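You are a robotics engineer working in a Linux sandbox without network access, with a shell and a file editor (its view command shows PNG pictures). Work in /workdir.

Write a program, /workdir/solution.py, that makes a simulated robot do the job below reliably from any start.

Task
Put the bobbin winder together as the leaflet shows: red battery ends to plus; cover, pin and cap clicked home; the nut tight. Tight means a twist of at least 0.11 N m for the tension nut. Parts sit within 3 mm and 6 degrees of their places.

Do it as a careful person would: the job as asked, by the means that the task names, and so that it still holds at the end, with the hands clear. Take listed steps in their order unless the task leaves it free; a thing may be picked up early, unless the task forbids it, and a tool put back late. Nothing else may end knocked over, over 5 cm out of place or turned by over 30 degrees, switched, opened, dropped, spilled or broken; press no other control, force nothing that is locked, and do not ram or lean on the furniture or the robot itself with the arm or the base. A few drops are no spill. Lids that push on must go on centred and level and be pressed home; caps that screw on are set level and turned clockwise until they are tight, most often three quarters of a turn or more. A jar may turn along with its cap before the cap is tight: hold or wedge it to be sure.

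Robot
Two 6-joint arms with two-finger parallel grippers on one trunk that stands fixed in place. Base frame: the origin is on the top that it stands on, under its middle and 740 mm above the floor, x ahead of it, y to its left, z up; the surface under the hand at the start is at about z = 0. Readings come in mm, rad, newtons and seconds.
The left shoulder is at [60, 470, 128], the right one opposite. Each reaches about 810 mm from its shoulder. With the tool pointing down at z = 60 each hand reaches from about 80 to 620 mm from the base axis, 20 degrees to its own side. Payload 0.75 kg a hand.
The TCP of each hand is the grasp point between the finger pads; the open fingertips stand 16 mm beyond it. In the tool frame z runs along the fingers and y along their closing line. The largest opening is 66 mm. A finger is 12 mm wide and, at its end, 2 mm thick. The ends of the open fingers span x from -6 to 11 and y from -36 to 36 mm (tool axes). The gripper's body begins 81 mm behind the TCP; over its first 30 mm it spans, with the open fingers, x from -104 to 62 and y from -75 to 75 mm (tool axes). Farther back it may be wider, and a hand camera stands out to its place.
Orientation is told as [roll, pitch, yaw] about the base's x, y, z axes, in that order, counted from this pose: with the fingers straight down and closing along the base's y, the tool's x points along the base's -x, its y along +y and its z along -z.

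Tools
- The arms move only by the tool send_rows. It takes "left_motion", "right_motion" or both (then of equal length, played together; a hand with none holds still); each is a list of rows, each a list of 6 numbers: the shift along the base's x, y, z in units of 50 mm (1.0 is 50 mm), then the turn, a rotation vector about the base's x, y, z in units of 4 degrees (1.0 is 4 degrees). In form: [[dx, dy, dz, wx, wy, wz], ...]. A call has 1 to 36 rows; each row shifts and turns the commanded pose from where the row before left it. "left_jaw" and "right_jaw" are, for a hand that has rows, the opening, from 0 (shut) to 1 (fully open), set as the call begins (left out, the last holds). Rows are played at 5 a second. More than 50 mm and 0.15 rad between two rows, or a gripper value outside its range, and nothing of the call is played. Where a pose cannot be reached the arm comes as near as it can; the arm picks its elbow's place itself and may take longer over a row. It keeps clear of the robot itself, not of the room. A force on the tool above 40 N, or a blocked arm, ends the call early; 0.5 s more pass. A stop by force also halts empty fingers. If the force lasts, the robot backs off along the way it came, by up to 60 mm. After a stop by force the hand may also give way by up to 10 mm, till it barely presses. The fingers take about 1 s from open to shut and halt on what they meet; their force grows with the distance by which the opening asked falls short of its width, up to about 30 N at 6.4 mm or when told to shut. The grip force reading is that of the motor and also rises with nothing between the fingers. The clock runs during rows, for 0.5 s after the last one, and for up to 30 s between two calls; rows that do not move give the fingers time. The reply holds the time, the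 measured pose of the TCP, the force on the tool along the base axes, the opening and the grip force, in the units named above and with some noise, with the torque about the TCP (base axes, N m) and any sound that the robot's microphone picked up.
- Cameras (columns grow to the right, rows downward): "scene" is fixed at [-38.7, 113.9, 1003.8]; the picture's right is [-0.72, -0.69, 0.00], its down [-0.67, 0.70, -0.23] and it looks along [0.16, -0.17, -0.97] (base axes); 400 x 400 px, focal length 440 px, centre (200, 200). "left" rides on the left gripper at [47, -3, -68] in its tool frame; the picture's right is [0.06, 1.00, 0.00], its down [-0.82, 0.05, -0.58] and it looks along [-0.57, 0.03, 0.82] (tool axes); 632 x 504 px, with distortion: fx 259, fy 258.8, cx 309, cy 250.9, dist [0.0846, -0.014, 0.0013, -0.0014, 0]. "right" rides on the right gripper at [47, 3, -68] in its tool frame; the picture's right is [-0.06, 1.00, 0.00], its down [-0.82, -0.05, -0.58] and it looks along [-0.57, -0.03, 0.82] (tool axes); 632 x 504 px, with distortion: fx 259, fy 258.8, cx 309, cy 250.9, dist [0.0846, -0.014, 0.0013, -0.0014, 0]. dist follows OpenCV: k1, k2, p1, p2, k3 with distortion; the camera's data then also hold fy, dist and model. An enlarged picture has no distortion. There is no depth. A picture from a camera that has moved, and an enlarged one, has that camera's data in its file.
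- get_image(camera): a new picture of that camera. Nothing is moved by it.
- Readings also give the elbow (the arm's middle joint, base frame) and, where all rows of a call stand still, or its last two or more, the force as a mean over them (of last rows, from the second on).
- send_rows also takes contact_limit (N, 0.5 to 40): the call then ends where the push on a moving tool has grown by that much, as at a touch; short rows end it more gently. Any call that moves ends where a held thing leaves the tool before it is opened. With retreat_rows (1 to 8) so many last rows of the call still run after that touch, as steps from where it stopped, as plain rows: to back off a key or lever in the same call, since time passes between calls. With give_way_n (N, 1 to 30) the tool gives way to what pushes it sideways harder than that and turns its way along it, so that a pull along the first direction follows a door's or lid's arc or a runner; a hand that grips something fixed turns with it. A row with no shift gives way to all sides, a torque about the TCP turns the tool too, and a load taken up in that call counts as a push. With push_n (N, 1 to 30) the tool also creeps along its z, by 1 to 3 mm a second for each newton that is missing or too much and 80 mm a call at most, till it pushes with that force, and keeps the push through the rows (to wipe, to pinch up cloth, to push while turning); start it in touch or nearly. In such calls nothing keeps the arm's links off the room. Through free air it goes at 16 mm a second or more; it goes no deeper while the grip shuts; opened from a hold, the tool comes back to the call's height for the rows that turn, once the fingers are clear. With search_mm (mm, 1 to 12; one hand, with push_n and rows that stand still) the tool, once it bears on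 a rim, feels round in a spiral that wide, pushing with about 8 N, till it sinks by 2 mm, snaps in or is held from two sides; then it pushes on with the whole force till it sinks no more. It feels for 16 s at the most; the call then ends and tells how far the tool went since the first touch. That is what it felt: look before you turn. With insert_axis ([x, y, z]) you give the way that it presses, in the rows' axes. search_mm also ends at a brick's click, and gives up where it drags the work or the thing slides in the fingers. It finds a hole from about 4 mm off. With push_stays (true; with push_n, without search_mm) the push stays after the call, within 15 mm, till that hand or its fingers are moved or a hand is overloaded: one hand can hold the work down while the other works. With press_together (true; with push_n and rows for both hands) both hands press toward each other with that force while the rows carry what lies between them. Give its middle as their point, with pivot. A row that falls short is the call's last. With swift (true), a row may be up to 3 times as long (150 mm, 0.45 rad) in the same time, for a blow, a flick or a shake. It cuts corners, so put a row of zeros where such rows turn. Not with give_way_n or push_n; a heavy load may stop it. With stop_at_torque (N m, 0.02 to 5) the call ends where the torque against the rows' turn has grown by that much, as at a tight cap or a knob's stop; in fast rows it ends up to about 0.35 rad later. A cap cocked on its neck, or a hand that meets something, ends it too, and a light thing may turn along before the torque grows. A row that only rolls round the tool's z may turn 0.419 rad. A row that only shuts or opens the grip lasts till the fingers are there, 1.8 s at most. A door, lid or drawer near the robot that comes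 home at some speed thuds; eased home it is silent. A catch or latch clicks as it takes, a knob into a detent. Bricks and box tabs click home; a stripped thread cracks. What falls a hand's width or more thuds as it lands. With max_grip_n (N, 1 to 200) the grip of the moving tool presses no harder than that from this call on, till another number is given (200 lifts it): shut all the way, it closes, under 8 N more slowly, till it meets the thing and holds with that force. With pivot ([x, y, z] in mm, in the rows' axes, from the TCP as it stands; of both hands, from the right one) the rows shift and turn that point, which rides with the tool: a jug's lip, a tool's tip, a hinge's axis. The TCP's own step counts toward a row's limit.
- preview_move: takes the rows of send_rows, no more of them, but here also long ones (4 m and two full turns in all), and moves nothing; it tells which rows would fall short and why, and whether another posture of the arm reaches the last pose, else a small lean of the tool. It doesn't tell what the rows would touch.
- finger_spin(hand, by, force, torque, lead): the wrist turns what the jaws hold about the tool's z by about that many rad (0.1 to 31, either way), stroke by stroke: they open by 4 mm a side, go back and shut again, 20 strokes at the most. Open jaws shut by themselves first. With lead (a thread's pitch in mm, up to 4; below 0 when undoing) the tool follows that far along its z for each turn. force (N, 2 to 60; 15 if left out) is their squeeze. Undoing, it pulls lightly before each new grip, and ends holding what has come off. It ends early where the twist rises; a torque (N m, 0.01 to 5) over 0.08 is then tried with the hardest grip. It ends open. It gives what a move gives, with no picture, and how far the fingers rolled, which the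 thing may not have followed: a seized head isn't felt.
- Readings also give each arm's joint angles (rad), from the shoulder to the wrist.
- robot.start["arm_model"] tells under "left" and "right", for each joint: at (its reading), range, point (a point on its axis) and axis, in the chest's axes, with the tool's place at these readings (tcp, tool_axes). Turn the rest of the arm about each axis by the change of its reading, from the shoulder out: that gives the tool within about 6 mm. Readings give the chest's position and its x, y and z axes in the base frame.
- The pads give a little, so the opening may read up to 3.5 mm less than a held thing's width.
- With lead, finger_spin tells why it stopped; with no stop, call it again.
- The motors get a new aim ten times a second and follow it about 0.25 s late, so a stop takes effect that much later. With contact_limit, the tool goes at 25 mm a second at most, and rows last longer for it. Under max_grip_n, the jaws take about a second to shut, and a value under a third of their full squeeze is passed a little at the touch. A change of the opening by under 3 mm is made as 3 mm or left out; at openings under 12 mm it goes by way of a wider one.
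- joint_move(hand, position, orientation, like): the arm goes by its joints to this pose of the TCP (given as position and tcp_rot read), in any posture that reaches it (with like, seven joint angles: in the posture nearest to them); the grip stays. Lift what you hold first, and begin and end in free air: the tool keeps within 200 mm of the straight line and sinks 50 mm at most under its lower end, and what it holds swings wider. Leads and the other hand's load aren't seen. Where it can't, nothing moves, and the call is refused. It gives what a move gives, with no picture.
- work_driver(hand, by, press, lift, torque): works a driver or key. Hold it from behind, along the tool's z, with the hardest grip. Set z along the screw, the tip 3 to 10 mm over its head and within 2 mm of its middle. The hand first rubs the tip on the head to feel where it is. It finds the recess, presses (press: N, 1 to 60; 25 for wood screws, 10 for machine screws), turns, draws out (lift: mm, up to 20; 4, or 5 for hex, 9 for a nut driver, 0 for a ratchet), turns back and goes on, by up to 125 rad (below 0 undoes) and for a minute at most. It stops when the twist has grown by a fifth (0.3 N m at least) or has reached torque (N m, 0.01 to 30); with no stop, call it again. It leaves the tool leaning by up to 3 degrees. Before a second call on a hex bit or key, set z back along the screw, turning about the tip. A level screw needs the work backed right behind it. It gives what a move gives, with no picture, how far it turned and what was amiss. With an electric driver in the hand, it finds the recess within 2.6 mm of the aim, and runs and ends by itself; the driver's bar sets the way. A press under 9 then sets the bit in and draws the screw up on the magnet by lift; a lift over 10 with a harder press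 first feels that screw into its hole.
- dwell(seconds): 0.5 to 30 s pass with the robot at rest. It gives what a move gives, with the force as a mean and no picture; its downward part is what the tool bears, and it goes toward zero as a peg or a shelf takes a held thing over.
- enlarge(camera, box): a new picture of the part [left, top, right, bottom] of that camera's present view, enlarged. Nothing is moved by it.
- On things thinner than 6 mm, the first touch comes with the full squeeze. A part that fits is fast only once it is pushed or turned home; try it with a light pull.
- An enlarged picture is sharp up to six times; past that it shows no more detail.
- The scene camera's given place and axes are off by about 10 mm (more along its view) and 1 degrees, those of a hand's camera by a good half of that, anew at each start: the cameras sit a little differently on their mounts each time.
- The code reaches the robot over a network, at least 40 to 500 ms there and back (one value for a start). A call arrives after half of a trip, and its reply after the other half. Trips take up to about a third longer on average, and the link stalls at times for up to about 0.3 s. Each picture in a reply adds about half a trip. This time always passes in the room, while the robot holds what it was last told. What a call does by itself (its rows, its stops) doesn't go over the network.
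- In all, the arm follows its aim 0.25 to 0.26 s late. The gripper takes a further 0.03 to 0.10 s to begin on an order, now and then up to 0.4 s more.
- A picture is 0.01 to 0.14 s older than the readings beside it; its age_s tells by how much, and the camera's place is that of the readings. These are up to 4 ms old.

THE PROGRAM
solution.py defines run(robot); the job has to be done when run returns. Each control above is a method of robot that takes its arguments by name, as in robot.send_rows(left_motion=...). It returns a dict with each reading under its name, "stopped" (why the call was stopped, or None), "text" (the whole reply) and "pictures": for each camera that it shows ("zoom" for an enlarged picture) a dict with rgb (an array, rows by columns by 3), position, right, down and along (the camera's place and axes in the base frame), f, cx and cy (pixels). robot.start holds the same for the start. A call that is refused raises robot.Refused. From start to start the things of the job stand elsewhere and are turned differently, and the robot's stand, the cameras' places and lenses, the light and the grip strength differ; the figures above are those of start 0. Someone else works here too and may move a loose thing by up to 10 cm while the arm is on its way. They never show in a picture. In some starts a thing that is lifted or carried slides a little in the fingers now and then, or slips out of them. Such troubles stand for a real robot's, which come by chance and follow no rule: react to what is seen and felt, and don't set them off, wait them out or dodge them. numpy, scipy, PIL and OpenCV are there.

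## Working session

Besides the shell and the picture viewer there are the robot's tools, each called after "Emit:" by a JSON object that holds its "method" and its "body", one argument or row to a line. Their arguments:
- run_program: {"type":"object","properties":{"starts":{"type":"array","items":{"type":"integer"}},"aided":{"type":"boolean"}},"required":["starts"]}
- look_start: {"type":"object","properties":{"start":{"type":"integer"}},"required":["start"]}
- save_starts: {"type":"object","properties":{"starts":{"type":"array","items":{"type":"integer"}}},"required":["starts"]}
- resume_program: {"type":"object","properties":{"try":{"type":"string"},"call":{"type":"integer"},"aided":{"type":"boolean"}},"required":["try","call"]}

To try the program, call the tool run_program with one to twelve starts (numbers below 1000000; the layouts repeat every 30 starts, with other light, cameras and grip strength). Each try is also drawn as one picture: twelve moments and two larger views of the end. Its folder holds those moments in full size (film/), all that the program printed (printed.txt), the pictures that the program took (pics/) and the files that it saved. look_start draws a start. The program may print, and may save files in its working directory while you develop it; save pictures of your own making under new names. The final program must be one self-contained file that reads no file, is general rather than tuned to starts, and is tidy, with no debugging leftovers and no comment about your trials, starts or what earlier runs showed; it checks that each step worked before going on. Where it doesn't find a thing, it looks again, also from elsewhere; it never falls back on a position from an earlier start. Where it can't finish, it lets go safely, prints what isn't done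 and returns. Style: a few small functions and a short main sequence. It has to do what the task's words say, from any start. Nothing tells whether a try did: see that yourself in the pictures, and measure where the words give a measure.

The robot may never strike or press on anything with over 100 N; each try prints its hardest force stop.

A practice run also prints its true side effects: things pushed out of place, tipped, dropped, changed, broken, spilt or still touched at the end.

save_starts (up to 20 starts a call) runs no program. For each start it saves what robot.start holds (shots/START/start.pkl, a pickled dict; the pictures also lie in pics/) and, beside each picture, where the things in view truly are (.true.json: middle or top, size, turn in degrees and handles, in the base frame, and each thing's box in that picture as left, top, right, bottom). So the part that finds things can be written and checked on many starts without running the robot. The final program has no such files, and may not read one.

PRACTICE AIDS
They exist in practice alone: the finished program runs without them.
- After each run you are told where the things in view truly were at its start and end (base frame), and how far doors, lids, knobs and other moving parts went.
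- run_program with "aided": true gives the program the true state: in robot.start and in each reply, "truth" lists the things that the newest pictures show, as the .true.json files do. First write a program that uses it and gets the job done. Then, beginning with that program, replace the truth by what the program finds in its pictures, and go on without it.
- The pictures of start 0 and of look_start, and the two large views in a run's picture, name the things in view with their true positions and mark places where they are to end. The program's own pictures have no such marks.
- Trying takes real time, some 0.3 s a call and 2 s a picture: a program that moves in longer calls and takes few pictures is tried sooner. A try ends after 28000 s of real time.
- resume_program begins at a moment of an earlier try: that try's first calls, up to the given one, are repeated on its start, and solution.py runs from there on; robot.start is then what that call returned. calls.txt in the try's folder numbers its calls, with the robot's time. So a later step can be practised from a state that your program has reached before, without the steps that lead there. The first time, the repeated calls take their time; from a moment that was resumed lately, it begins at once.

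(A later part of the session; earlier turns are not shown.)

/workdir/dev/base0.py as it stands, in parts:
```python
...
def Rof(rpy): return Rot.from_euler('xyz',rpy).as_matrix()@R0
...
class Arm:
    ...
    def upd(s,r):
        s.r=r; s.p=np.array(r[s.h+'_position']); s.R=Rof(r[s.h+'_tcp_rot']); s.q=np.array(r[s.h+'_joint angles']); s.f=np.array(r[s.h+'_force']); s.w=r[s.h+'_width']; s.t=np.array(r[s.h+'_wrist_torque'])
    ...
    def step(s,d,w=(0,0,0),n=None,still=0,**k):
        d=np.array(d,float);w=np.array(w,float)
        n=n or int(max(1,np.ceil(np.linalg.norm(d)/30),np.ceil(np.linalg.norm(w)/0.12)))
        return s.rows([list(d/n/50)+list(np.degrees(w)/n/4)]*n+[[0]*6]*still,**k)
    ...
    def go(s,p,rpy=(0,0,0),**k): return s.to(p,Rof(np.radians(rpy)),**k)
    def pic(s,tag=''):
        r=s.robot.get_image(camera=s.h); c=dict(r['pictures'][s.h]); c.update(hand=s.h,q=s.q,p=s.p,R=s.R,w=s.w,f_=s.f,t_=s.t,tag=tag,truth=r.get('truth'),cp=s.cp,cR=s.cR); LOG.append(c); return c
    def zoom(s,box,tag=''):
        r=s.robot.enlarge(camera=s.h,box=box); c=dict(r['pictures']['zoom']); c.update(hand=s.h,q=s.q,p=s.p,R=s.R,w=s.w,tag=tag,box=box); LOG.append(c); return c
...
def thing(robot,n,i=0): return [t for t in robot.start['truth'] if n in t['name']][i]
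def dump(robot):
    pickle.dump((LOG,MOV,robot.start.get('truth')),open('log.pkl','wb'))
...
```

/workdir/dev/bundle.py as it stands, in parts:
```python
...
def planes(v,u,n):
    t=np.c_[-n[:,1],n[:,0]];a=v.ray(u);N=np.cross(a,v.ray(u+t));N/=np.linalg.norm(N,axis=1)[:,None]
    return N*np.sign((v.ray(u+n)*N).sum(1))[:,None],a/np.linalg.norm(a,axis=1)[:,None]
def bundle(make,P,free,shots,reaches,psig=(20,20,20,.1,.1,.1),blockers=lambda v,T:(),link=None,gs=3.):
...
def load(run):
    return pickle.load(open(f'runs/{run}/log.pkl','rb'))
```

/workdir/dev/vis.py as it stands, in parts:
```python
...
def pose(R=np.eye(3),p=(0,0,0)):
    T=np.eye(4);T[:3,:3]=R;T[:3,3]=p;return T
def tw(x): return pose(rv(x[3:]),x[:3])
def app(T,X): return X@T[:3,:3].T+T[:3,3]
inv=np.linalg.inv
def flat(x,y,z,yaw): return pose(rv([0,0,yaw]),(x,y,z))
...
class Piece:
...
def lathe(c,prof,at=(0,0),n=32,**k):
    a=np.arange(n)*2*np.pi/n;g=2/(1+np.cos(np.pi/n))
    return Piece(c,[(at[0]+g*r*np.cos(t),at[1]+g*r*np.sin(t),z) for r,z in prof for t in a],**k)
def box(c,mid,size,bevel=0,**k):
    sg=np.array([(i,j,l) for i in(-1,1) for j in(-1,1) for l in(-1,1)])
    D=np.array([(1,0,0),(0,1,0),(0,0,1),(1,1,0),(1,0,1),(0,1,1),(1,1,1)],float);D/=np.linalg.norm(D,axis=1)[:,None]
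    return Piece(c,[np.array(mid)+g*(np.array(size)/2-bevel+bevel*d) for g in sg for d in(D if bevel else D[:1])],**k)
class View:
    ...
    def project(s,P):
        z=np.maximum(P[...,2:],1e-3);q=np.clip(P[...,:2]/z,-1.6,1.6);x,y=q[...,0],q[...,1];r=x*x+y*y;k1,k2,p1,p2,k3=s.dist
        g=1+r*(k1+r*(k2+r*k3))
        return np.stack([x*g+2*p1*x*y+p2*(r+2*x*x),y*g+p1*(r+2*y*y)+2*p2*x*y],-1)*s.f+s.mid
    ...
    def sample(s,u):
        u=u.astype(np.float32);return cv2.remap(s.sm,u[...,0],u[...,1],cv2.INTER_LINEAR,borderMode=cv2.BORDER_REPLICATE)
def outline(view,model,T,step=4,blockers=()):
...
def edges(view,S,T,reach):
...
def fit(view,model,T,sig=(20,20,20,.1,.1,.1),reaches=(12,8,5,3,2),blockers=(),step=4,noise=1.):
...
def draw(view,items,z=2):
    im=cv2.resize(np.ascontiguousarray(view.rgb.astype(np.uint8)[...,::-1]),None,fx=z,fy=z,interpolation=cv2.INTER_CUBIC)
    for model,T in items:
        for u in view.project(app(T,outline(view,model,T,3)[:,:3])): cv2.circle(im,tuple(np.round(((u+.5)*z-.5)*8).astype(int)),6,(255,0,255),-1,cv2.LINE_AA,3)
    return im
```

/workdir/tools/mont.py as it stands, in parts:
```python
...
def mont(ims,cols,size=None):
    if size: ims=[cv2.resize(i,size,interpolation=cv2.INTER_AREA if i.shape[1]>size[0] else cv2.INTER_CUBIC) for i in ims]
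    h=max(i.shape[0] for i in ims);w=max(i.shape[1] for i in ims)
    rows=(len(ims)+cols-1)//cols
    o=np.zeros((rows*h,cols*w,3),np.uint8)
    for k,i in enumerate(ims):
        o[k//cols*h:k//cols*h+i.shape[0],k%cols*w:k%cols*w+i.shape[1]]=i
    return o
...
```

View /workdir/view/a.png

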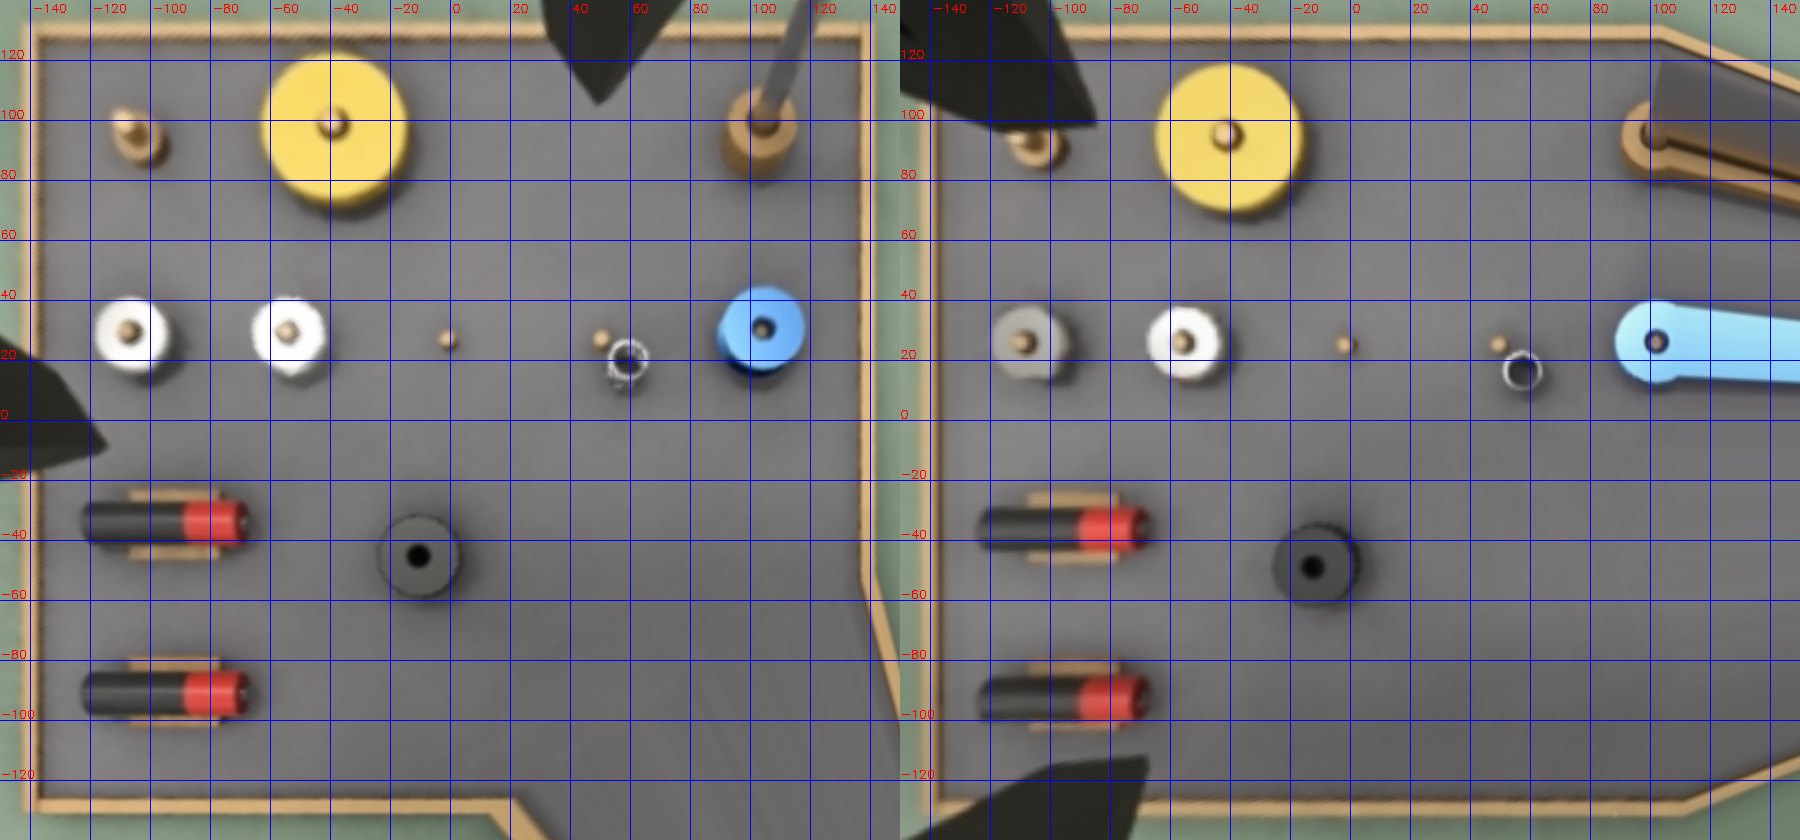

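```bash
cd /workdir; cat > dev/b_tray.py <<'E'
from bundle import *
sys.path.insert(0,'tools');from mont import mont
P=dict(TL=280,TW=260,rw=4,rh=14,hr=10,hh=25,pr=2.2,ph=14,crl=30,crw=4,crh=11,crg=9,
 rr=23,rz0=15,rz1=22,rhole=5.2,dr=12.5,dr2=10.5,dz0=16,dz1=20,dhole=4,br=12.5,bz0=14,bz1=25,bhole=4,bf=1.2,
 nr=13.3,nz0=13,nz1=23,nhole=4,nx=46,ny=3,sr=6,sz=22,sx=2,sy=-1,kr=20,kz0=15,kz1=19,khr=8,kz2=31,khole=5,
 qr=19,qz=56,qf=3,qcore=17.5,qhole=5,qx=-2,qy=-152,cl=123,cw=29,ch=27,cx=50,cy=-65,pinr=3.5,pinz=106,ar=7,a0=-115,a1=-83,a2=-66)
def lie(p,y,z): return p.v[:,[2,0,1]]+[0,y,z]
def make(P,parts=True):
    globals().update(P)
    m=[box('wood',(0,s*(TW-rw)/2,rh/2),(TL,rw,rh)) for s in(-1,1)]+[box('wood',(s*(TL-rw)/2,0,rh/2),(rw,TW,rh)) for s in(-1,1)]+[box('grey',(0,0,4),(TL-2*rw,TW-2*rw,8),seen=False)]
    m+=[lathe('wood',[(hr,8),(hr,hh)],(100,90))]+[lathe('wood',[(pr,8),(pr,ph)],(x,25)) for x in(0,50)]
    m+=[box('wood',(-90,y+s*crg,(crh+8)/2),(crl,crw,crh-8)) for y in(-35,-90) for s in(-1,1)]
    m+=[lathe('yellow',[(rr-.8,rz0),(rr,rz0+.8),(rr,rz1-.8),(rr-.8,rz1)],(-35,90)),lathe('metal',[(rhole,rz1),(rhole,rz1+.01)],(-35,90))]
    for x in(-100,-50): m+=[lathe('metal',[(dr2,dz0),(dr,(dz0+dz1)/2),(dr2,dz1)],(x,25)),lathe('black',[(dhole,dz1),(dhole,dz1+.01)],(x,25))]
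    m+=[lathe('blue',[(br,bz0),(br,bz0+bf)],(100,25)),lathe('blue',[(br,bz1-bf),(br,bz1)],(100,25)),lathe('black',[(bhole,bz1),(bhole,bz1+.01)],(100,25))]
    for y in(-35,-90): m+=[vis.Piece('black',lie(lathe('black',[(ar,a0),(ar,a1)]),y,15)),vis.Piece('red',lie(lathe('red',[(ar,a1),(ar,a2)]),y,15))]
    m+=[lathe('metal',[(pinr,hh),(pinr,pinz-1),(pinr-1,pinz)],(100,90))]
    if parts:
        m+=[lathe('black',[(nr,nz0),(nr,nz1-.6),(nr-.6,nz1)],(nx,ny)),lathe('metal',[(nhole,nz1),(nhole,nz1+.01)],(nx,ny)),lathe('metal',[(sr,8),(sr,sz)],(sx,sy))]
        m+=[lathe('teal',[(kr,kz0),(kr,kz1-.8),(kr-.8,kz1)],(-100,90)),lathe('metal',[(khr,kz1),(khr,kz2-.8),(khr-.8,kz2)],(-100,90)),lathe('black',[(khole,kz2),(khole,kz2+.01)],(-100,90))]
        m+=[lathe('white',[(qr,0),(qr,qf)],(qx,qy)),lathe('red',[(qcore,qf),(qcore,qz-qf)],(qx,qy)),lathe('white',[(qr,qz-qf),(qr,qz)],(qx,qy)),lathe('black',[(qhole,qz),(qhole,qz+.01)],(qx,qy))]
        m+=[box('teal',(cx,cy,(ch+8)/2),(cl,cw,ch-8))]
    return m
if __name__=='__main__':
    shots=[];model=make(P)
    LOG,MOV,T=load('008_start24');B=[t for t in T if 'tray' in t['name']][0];TB=flat(*B['centre'][:2],0,np.radians(B['yaw']))
    D=np.eye(4)
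    for i,c in enumerate(LOG):
        if c['hand']!='right' or 'box' in c: continue
        v=View(c);T1,q,_=fit(v,model,D@inv(v.told)@TB,reaches=(30,20,15,8,5));T1,q,_=fit(v,model,T1,reaches=(5,3,2));print(f'{q:.2f}',end=' ')
        if q>.4: shots.append([[v]+([View(LOG[i+1])] if 'box' in LOG[i+1] else []),T1]);D=T1@inv(TB)@v.told
    P=bundle(make,P,[k for k in P if k not in('TL','TW')],shots,(4,3,2,2,1.5),gs=1)
    pickle.dump(P,open('dev/Ptray.pkl','wb'))
    m=make(P);s=[s for s in shots if len(s[0])>1]
    cv2.imwrite('view/a.png',mont([draw(s[k][0][1],[(m,s[k][1])],.7) for k in range(len(s))],4))
E
time python3 dev/b_tray.py
```

```text
0.35 0.33 0.59 0.54 0.70 0.49 0.48 0.90 0.54 0.59 0.56 rw=4.56(0.03) rh=11.61(0.08) hr=10.55(0.05) hh=24.48(0.19) pr=2.49(0.03) ph=14.18(0.15) crl=30.12(0.20) crw=4.65(0.21) crh=10.68(0.19) crg=9.05(0.11) rr=23.00(0.03) rz0=15.25(0.11) rz1=22.79(0.10) rhole=5.33(0.03) dr=12.41(0.03) dr2=10.45(0.15) dz0=15.87(0.15) dz1=20.50(0.11) dhole=4.03(0.03) br=12.65(0.04) bz0=14.32(0.18) bz1=25.37(0.13) bhole=3.81(0.07) bf=1.18(0.39) nr=13.34(0.03) nz0=13.59(0.18) nz1=22.31(0.14) nhole=3.86(0.04) nx=46.03(0.05) ny=2.95(0.04) sr=5.67(0.04) sz=21.67(0.25) sx=1.87(0.08) sy=-1.31(0.05) kr=19.93(0.04) kz0=16.91(0.13) kz1=20.92(0.13) khr=8.72(0.04) kz2=31.22(0.11) khole=4.15(0.05) qr=18.87(0.05) qz=54.69(0.14) qf=2.29(0.15) qcore=17.84(0.05) qhole=5.16(0.06) qx=-2.29(0.08) qy=-152.09(0.05) cl=122.78(0.12) cw=28.59(0.06) ch=25.57(0.14) cx=50.30(0.06) cy=-65.01(0.04) pinr=3.76(0.03) pinz=105.87(0.16) ar=6.99(0.04) a0=-114.94(0.13) a1=-82.22(0.12) a2=-66.07(0.14)
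mad ['0.12', '0.13', '0.20', '0.23', '0.26', '0.23', '0.26', '0.25', '0.31', '0.23', '0.36', '0.15', '0.18', '0.30', '0.21', '0.28', '0.15', '0.22', '0.11', '0.36', '0.26', '0.29', '0.22', '0.27', '0.18', '0.39', '0.35', '0.54', '0.25', '0.32', '0.23', '0.33', '0.34', '0.33', '0.32', '0.23']
real	0m16.127s
user	0m20.974s
sys	0m0.225s
```

View /workdir/view/a.png

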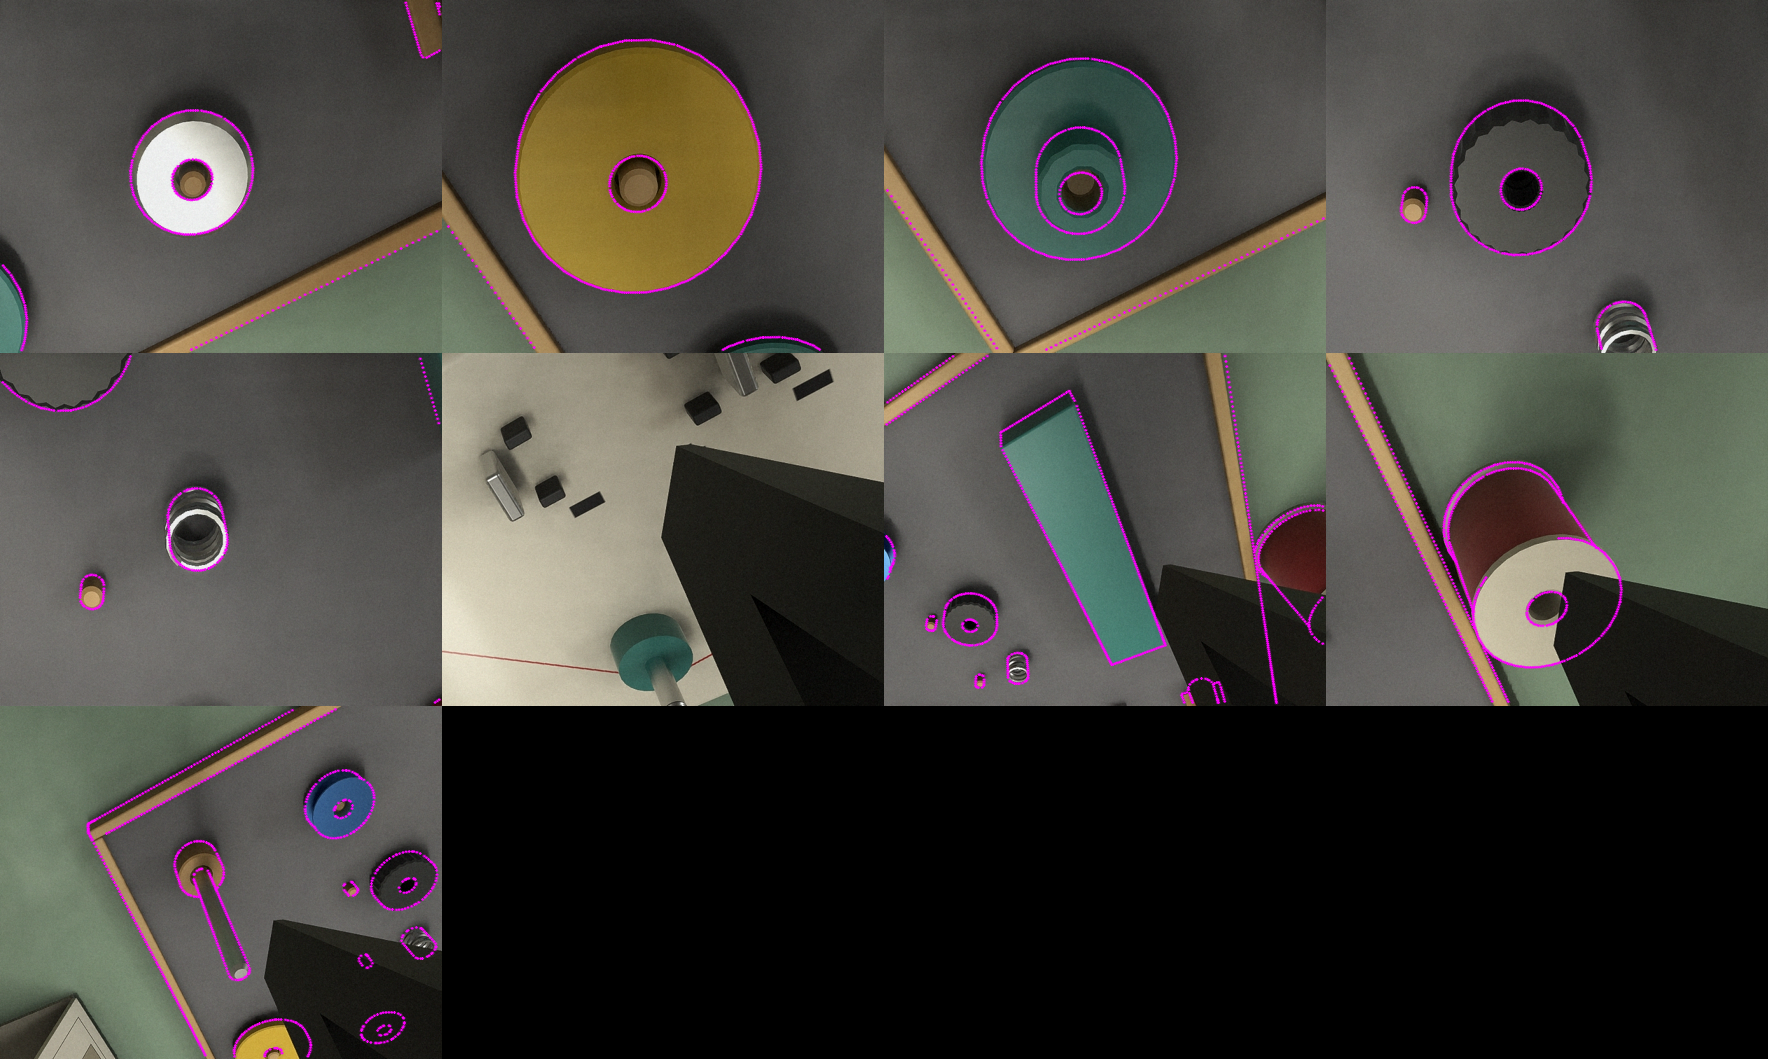

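```bash
cd /workdir
cat > dev/e4.py <<'E'
def sync(A,p,rpy):
    r=A.robot.joint_move(hand=A.h,position=list(p),orientation=list(np.radians(rpy))); A.upd(r); A.cp=np.array(p,float);A.cR=Rof(np.radians(rpy))
def main(robot):
    L,R=Arm(robot,'left'),Arm(robot,'right')
    B=thing(robot,'body');b=np.array(B['centre']);t=np.array(thing(robot,'tray')['centre'])
    rng=np.random.default_rng(int(b[0]))
    sync(R,[330,-400,250],(0,0,30)); sync(L,[300,350,200],(0,0,-30))
    for A in L,R:
        for jaw in(1,.6,.3,0.1):
            A.step([0,0,0],jaw=jaw,still=4);A.pic('finger')
            if jaw in(1,.3): A.zoom([185,130,435,330],'finger')
        A.step([0,0,0],jaw=1,still=4)
    for A,c,y0,z0 in(L,b,-50,120),(R,t,60,140):
        for i in range(9):
            yaw=y0+rng.uniform(-80,80);a=np.radians(yaw);z=z0+rng.uniform(0,60)
            p=np.array([c[0]+20*np.cos(a),c[1]+20*np.sin(a),z])+np.r_[rng.uniform(-70,70,2),0];p[0]=np.clip(p[0],170,350)
            if A is R: p[1]=max(p[1],-220)
            A.go(p,(rng.uniform(-6,6),rng.uniform(-6,6),yaw),still=1);A.pic('cal')
            if i%3==0:
                A.step([0,0,-15],still=1);A.pic('cal');A.step([10,10,15],still=1);A.pic('cal')
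        if A is L: L.go([250,400,250],(0,0,-30))
E
cat dev/base0.py dev/e4.py > solution.py
```

```text
(no output)
```

Emit:
{"method": "run_program", "body": {
  "starts": [10,23,17],
  "aided": true
}}

```text
start 10: the program ran to its end; ended at 88 s after 85 calls; force stops 0; side effects: none; picture: runs/009_start10/film.png
truly, at the start (base frame, mm): bobbin winder body middle [253.0, 167.0, 42.0], turned 40.0 degrees; battery middle [259.0, -50.0, 15.0], turned 140.0 degrees; battery middle [204.0, -50.0, 15.0], turned 140.0 degrees; spool rest middle [384.0, -105.0, 19.0], turned -90.0 degrees; piecing thread spool middle [483.0, -273.0, 28.0], turned 76.0 degrees; tension disc middle [319.0, -40.0, 18.0], turned -90.0 degrees; tension disc middle [319.0, -90.0, 18.0], turned -90.0 degrees; tension spring middle [339.0, -152.0, 15.0], turned -113.0 degrees; large bobbin middle [319.0, -240.0, 20.0], turned -90.0 degrees; battery cover middle [229.0, -190.0, 18.0], turned -90.0 degrees; spool pin middle [384.0, -240.0, 57.0], turned -90.0 degrees; spool cap middle [445.0, -200.0, 13.0], turned 105.0 degrees; tension nut middle [319.0, -190.0, 16.0], turned -90.0 degrees; grey parts tray middle [294.0, -140.0, 13.0], turned -90.0 degrees; bobbin winder leaflet middle [581.0, 48.0, 133.0], turned -89.0 degrees
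truly, at the end (base frame, mm): bobbin winder body middle [253.0, 167.0, 42.0], turned 40.0 degrees; battery middle [259.0, -50.0, 15.0], turned 140.0 degrees; battery middle [204.0, -50.0, 15.0], turned 140.0 degrees; spool rest middle [384.0, -105.0, 19.0], turned -90.0 degrees; piecing thread spool middle [483.0, -273.0, 28.0], turned 76.0 degrees; tension disc middle [319.0, -40.0, 18.0], turned -90.0 degrees; tension disc middle [319.0, -90.0, 18.0], turned -90.0 degrees; tension spring middle [339.0, -152.0, 15.0], turned -113.0 degrees; large bobbin middle [319.0, -240.0, 20.0], turned -90.0 degrees; battery cover middle [229.0, -190.0, 18.0], turned -90.0 degrees; spool pin middle [384.0, -240.0, 57.0], turned -90.0 degrees; spool cap middle [445.0, -200.0, 13.0], turned 105.0 degrees; tension nut middle [319.0, -190.0, 16.0], turned -90.0 degrees; grey parts tray middle [294.0, -140.0, 13.0], turned -90.0 degrees; bobbin winder leaflet middle [581.0, 48.0, 133.0], turned -89.0 degrees

start 23: the program ran to its end; ended at 98 s after 85 calls; force stops 0; side effects: none; picture: runs/009_start23/film.png
truly, at the start (base frame, mm): bobbin winder body middle [208.0, 211.0, 42.0], turned -133.0 degrees; battery middle [249.0, -55.0, 15.0], turned 141.0 degrees; battery middle [194.0, -55.0, 15.0], turned 141.0 degrees; spool rest middle [374.0, -110.0, 19.0], turned -90.0 degrees; piecing thread spool middle [405.0, 53.0, 28.0], turned -30.0 degrees; tension disc middle [309.0, -45.0, 18.0], turned -90.0 degrees; tension disc middle [309.0, -95.0, 18.0], turned -90.0 degrees; tension spring middle [267.0, -116.0, 15.0], turned -28.0 degrees; large bobbin middle [308.0, -245.0, 20.0], turned -90.0 degrees; battery cover middle [218.0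, -195.0, 18.0], turned -90.0 degrees; spool pin middle [373.0, -245.0, 57.0], turned -90.0 degrees; spool cap middle [371.0, -176.0, 16.0], turned -34.0 degrees; tension nut middle [308.0, -195.0, 16.0], turned -90.0 degrees; grey parts tray middle [284.0, -145.0, 13.0], turned -90.0 degrees; bobbin winder leaflet middle [565.0, 19.0, 133.0], turned -87.0 degrees
truly, at the end (base frame, mm): bobbin winder body middle [208.0, 211.0, 42.0], turned -133.0 degrees; battery middle [249.0, -55.0, 15.0], turned 141.0 degrees; battery middle [194.0, -55.0, 15.0], turned 141.0 degrees; spool rest middle [374.0, -110.0, 19.0], turned -90.0 degrees; piecing thread spool middle [405.0, 53.0, 28.0], turned -30.0 degrees; tension disc middle [309.0, -45.0, 18.0], turned -90.0 degrees; tension disc middle [309.0, -95.0, 18.0], turned -90.0 degrees; tension spring middle [267.0, -116.0, 15.0], turned -28.0 degrees; large bobbin middle [308.0, -245.0, 20.0], turned -90.0 degrees; battery cover middle [218.0, -195.0, 18.0], turned -90.0 degrees; spool pin middle [373.0, -245.0, 57.0], turned -90.0 degrees; spool cap middle [371.0, -176.0, 16.0], turned -34.0 degrees; tension nut middle [308.0, -195.0, 16.0], turned -90.0 degrees; grey parts tray middle [284.0, -145.0, 13.0], turned -90.0 degrees; bobbin winder leaflet middle [565.0, 19.0, 133.0], turned -87.0 degrees

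start 17: the program ran to its end; ended at 109 s after 85 calls; force stops 0; side effects: none; picture: runs/009_start17/film.png
truly, at the start (base frame, mm): bobbin winder body middle [267.0, 165.0, 42.0], turned -125.0 degrees; battery middle [240.0, -54.0, 15.0], turned 132.0 degrees; battery middle [185.0, -54.0, 15.0], turned 132.0 degrees; spool rest middle [366.0, -107.0, 19.0], turned -89.0 degrees; piecing thread spool middle [556.0, -239.0, 28.0], turned -170.0 degrees; tension disc middle [300.0, -43.0, 18.0], turned -89.0 degrees; tension disc middle [301.0, -93.0, 18.0], turned -89.0 degrees; large bobbin middle [302.0, -243.0, 20.0], turned -89.0 degrees; battery cover middle [212.0, -194.0, 18.0], turned -89.0 degrees; spool pin middle [367.0, -242.0, 57.0], turned -89.0 degrees; spool cap middle [411.0, -331.0, 8.0], turned 53.0 degrees; tension nut middle [259.0, -149.0, 16.0], turned -168.0 degrees; grey parts tray middle [276.0, -143.0, 13.0], turned -89.0 degrees; bobbin winder leaflet middle [582.0, 24.0, 133.0], turned -91.0 degrees
truly, at the end (base frame, mm): bobbin winder body middle [267.0, 165.0, 42.0], turned -125.0 degrees; battery middle [240.0, -54.0, 15.0], turned 132.0 degrees; battery middle [185.0, -54.0, 15.0], turned 132.0 degrees; spool rest middle [366.0, -107.0, 19.0], turned -89.0 degrees; piecing thread spool middle [556.0, -239.0, 28.0], turned -170.0 degrees; tension disc middle [300.0, -43.0, 18.0], turned -89.0 degrees; tension disc middle [301.0, -93.0, 18.0], turned -89.0 degrees; tension spring middle [242.0, -110.0, 15.0], turned -174.0 degrees; large bobbin middle [302.0, -243.0, 20.0], turned -89.0 degrees; battery cover middle [212.0, -194.0, 18.0], turned -89.0 degrees; spool pin middle [367.0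, -242.0, 57.0], turned -89.0 degrees; spool cap middle [411.0, -331.0, 8.0], turned 53.0 degrees; tension nut middle [259.0, -149.0, 16.0], turned -168.0 degrees; grey parts tray middle [276.0, -143.0, 13.0], turned -89.0 degrees; bobbin winder leaflet middle [582.0, 24.0, 133.0], turned -91.0 degrees
```

```bash
cd /workdir; cat > dev/b_fing.py <<'E'
from bundle import *
sys.path.insert(0,'tools');from mont import mont
def mount(h):
    s=1 if h=='left' else -1
    z=np.array([-.5736,.0349*s,.8184]);x=np.array([.0607*s,.9982,0]);z/=np.linalg.norm(z);x-=z*(x@z);x/=np.linalg.norm(x)
    return pose(np.c_[x,np.cross(z,x),z],[47,-3*s,-68.6])
P=dict(x0=-6,x1=6,t=2,y0=0,xa=-14,xb=14,ya=0,yo=20,xc=-8,xd=8,zt=16)
def fingers(P,w,zb=-10):
    globals().update(P)
    return [vis.Piece('black',[(x,s*(w/2+y),z) for x,y,z in[(x0,y0,zt),(x1,y0,zt),(x0,y0+t,zt),(x1,y0+t,zt),(xa,ya,zb),(xb,ya,zb),(xc,yo,zb),(xd,yo,zb)]]) for s in(-1,1)]
if __name__=='__main__':
    ims=[]
    for run in('009_start10','009_start23'):
        LOG,MOV,T=load(run)
        for c in [c for c in LOG if c['tag']=='finger' and c['hand']=='left']:
            v=View(c)
            if 'box' in c or c['w']<10: ims.append(draw(v,[(fingers(P,c['w']),inv(mount(c['hand'])))],.9))
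            print(c['w'],end=' ')
    cv2.imwrite('view/a.png',mont(ims,3))
    print(mount('left'),inv(pose(c['R'],c['p']))@v.told)
E
python3 dev/b_fing.py
```

```text
66.0 66.0 39.9 20.1 20.1 6.0 65.9 65.9 40.0 19.8 19.8 6.1 [[  0.06  -0.82  -0.57  47.  ]
 [  1.     0.05   0.03  -3.  ]
 [ -0.    -0.57   0.82 -68.6 ]
 [  0.     0.     0.     1.  ]] [[  0.06  -0.82  -0.57  47.04]
 [  1.     0.05   0.03  -3.36]
 [ -0.    -0.58   0.82 -69.55]
 [  0.     0.     0.     1.  ]]
```

View /workdir/view/a.png

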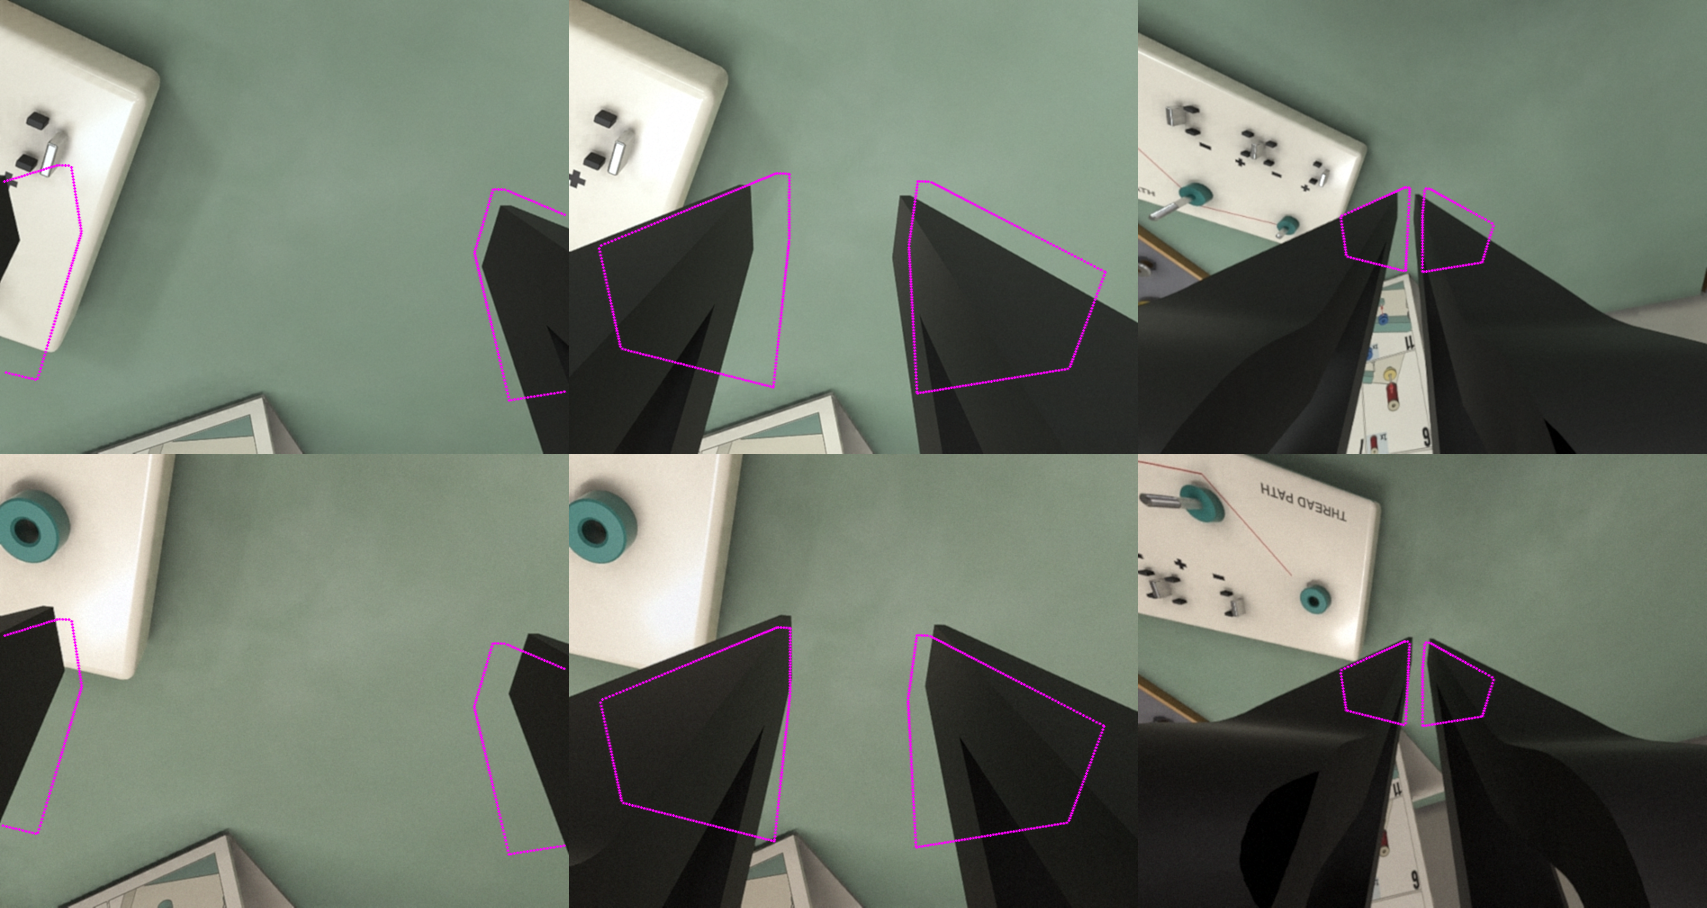

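```bash
cd /workdir; cat > dev/b_fing2.py <<'E'
from bundle import *
from b_fing import mount
sys.path.insert(0,'tools');from mont import mont
P=dict(x0=-6,x1=6,t=1.7,y0=0,xa=-16,ya=3,yo=23,xd=8,zt=16,ws=1.)
def fverts(P,w):
    globals().update(P);zb=-10
    return [np.array([(x,s*(ws*w/2+y),z) for x,y,z in[(x0,y0,zt),(x1,y0,zt),(x0,y0+t,zt),(x1,y0+t,zt),(xa,ya,zb),(12,ya,zb),(-8,yo,zb),(xd,yo,zb)]]) for s in(-1,1)]
def fingers(P,w):
    m=[vis.Piece('black',v) for v in fverts(P,w)]
    return m+[vis.Piece('black',[(x,s*(w/2+y),z) for x,y,z in[(-18,0,-6),(8,0,-6),(-18,26,-8),(14,26,-6),(-30,0,-40),(10,0,-40),(-20,45,-40),(14,45,-40)]],seen=False) for s in(-1,1)]
def shift(v,model,T):
    best=(-1,)
    S=outline(v,model,T,3);u=v.project(app(T,S[:,:3]));n=v.project(app(T,S[:,:3]+S[:,3:6]*.1))-u;n/=np.linalg.norm(n,axis=1)[:,None]
    G=np.array([(x,y,z) for x in np.arange(-12,12.1,1) for y in np.arange(-12,12.1,1) for z in np.arange(-14,14.1,2)])
    U=v.project(app(T,S[::2,:3])[None]+G[:,None]);n=n[::2]
    sc=np.clip(np.log(v.sample(U+2.5*n).mean(2)+12)-np.log(v.sample(U-2.5*n).mean(2)+12),-.3,.5).mean(1)
    return pose(p=G[sc.argmax()])@T
if __name__=='__main__':
  shots=[]
  for run in('009_start10','009_start23','009_start17'):
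    LOG,MOV,T=load(run)
    for h in('left','right'): shots.append([h,[(View(c),c['w']) for c in LOG if c['tag']=='finger' and c['hand']==h]])
  for s in range(40):
    d=pickle.load(open(f'shots/{s}/start.pkl','rb'))
    for h in('left','right'): shots.append([h,[(View(d['pictures'][h]),66.)]])
  for s in shots:
    for v,w in s[1]: v.rgb=None if s is not shots[0] else v.rgb
    v,w=s[1][0];s.append(shift(v,fingers(P,w),inv(mount(s[0]))))
  free=['x0','t','y0','xa','ya','yo','xd','ws'];ng=len(free)
  for reach in(8,5,3,2,1.5):
    obs=[]
    for h,vs,T in shots:
        o=[]
        for v,w in vs:
            zf=max(1,v.f[0]/259*.6);S=outline(v,fingers(P,w),T,3);u,n,k=edges(v,S,T,int(reach*zf));N,a=planes(v,u,n)
            o.append((w,N,v.f[0]/zf/np.linalg.norm(app(T,S[:,:3]),axis=1),k,S[:,9].astype(int)))
        obs.append(o)
    def res(P,T,o):
        out=[]
        for w,N,sc,k,i in o:
            V=[app(T,x) for x in fverts(P,w)];out.append(np.where(i==0,(N@V[0].T).max(1),(N@V[1].T).max(1))*sc)
        return np.concatenate(out)
    for it in range(3):
        H=np.zeros((ng+6*len(shots),)*2);g=np.zeros(len(H));R=[]
        for s,(o,(h,vs,T)) in enumerate(zip(obs,shots)):
            r=res(P,T,o);J=np.stack([(res({**P,k:P[k]+.001},T,o)-r)/.001 for k in free]+[(res(P,T@tw(d),o)-r)/1e-5 for d in np.eye(6)*1e-5],1)
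            k=np.concatenate([a[3] for a in o])/(1+(r/(reach*.4*.6**it+.2))**2)**2;ix=np.r_[:ng,ng+6*s:ng+6*s+6]
            H[np.ix_(ix,ix)]+=J.T@(J*k[:,None]);g[ix]+=J.T@(k*r);R.append(np.median(abs(r)))
            e=Rot.from_matrix((mount(h)@T)[:3,:3]).as_rotvec();H[ix[-3:],ix[-3:]]+=1/.01**2;g[ix[-3:]]+=e/.01**2
        H[np.diag_indices(len(H))]+=1e-2
        d=-np.linalg.solve(H,g)
        for k,x in zip(free,d): P[k]+=x
        for s in range(len(shots)): shots[s][2]=shots[s][2]@tw(d[ng+6*s:ng+6*s+6])
  print({k:round(float(v),3) for k,v in P.items()},np.round(R,2))
  for h in('left','right'):
    E=np.array([np.r_[inv(T)[:3,3],np.degrees(Rot.from_matrix((mount(h)@T)[:3,:3]).as_rotvec())] for hh,vs,T in shots if hh==h]);print(h,E.mean(0),E.std(0),E.min(0),E.max(0),E[:3])
  cv2.imwrite('view/a.png',mont([draw(v,[(fingers(P,w),shots[0][2])],.9) for v,w in [shots[0][1][k] for k in(1,4,5)]],3))
E
time python3 dev/b_fing2.py
```

```text
{'x0': 3.497, 'x1': 6.0, 't': -0.025, 'y0': -1.304, 'xa': -4.913, 'ya': 3.219, 'yo': 19.717, 'xd': 8.902, 'zt': 16.0, 'ws': 0.45} [0.59 0.68 0.66 0.62 0.75 0.85 0.43 0.71 0.46 0.46 0.79 0.54 0.71 0.4  0.78 0.58 0.68 0.47 0.82 0.82 0.69 0.58 0.62 0.45 0.7  0.67 0.76 0.53 0.84 0.67 0.44 0.51 0.65 0.6  0.76 0.5  0.54 0.55 0.72
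 0.32 0.66 0.82 0.62 0.46 0.4  0.58 0.51 0.66 0.69 0.69 0.45 0.66 0.49 0.62 0.49 0.54 0.67 0.67 0.52 0.72 0.49 0.68 0.7  0.66 0.72 0.4  0.45 0.71 0.7  0.66 0.56 0.65 0.51 0.62 0.56 0.65 0.82 0.39
 0.47 0.78 0.68 0.69 0.73 0.54 0.75 0.36]
left [ 23.85  -1.3  -22.49  -0.02   0.02   0.03] [2.07 1.54 2.96 0.07 0.08 0.12] [ 19.67  -4.47 -29.28  -0.23  -0.14  -0.36] [ 27.85   2.57 -17.17   0.15   0.46   0.33] [[ 22.85   0.47 -17.17   0.1    0.46   0.15]
 [ 21.91  -1.79 -18.98  -0.23   0.13  -0.09]
 [ 25.43  -1.81 -23.06   0.    -0.07   0.09]]
right [ 23.11   1.35 -22.28  -0.    -0.03  -0.  ] [2.14 1.64 2.44 0.08 0.09 0.15] [ 17.81  -1.59 -27.48  -0.13  -0.54  -0.36] [ 26.79   4.3  -18.31   0.27   0.07   0.37] [[ 21.52   0.89 -20.2   -0.02  -0.06  -0.18]
 [ 17.81   1.1  -20.08   0.27  -0.04   0.37]
 [ 25.13   1.16 -26.86   0.22  -0.54   0.08]]
real	0m10.420s
user	0m8.636s
sys	0m1.911s
```

View /workdir/view/a.png

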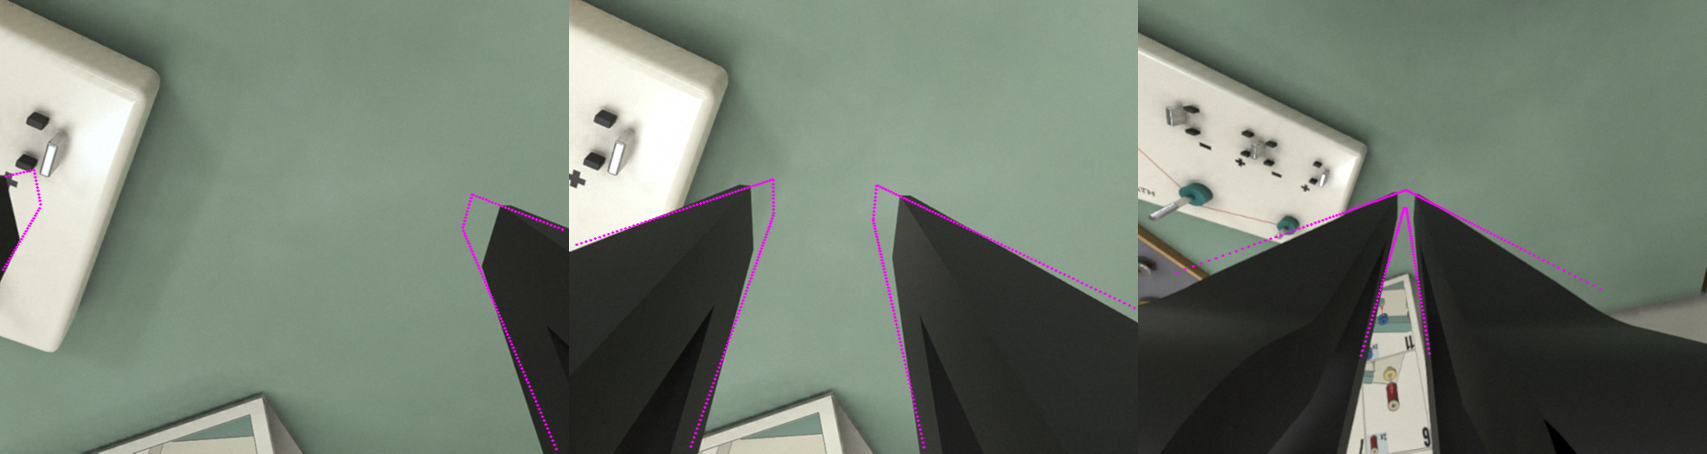

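```bash
cd /workdir; sed -i "s/'yo','xd','ws'\]/'yo']/; s/np.round(R,2))/np.percentile(R,[50,90,100]))/; s/xa=-16,ya=3,yo=23/xa=-15,ya=4,yo=23/" dev/b_fing2.py; python3 dev/b_fing2.py
```

```text
{'x0': 44.536, 'x1': 6.0, 't': -14.519, 'y0': -1.48, 'xa': -8.307, 'ya': -1.671, 'yo': 20.92, 'xd': 8.0, 'zt': 16.0, 'ws': 1.0} [0.94 1.1  1.25]
left [ 43.54  -2.89 -64.2   -0.01  -0.02   0.06] [4.38 3.05 6.94 0.04 0.03 0.15] [ 34.75  -9.38 -79.6   -0.1   -0.13  -0.18] [ 52.87   4.56 -50.78   0.05   0.02   0.46] [[ 39.22   1.22 -54.32   0.02   0.01  -0.02]
 [ 38.95  -3.36 -57.62  -0.03  -0.05   0.1 ]
 [ 45.69  -3.64 -65.34  -0.    -0.    -0.  ]]
right [ 42.39   3.14 -65.12   0.    -0.01  -0.04] [4.52 3.51 6.12 0.04 0.02 0.13] [ 30.5   -3.2  -77.66  -0.08  -0.07  -0.6 ] [ 50.53   9.7  -55.2    0.11   0.04   0.16] [[ 38.18   1.5  -61.49  -0.06   0.01   0.05]
 [ 30.5    3.   -60.47   0.05  -0.04   0.03]
 [ 45.68   2.77 -74.36  -0.04   0.01   0.12]]
```

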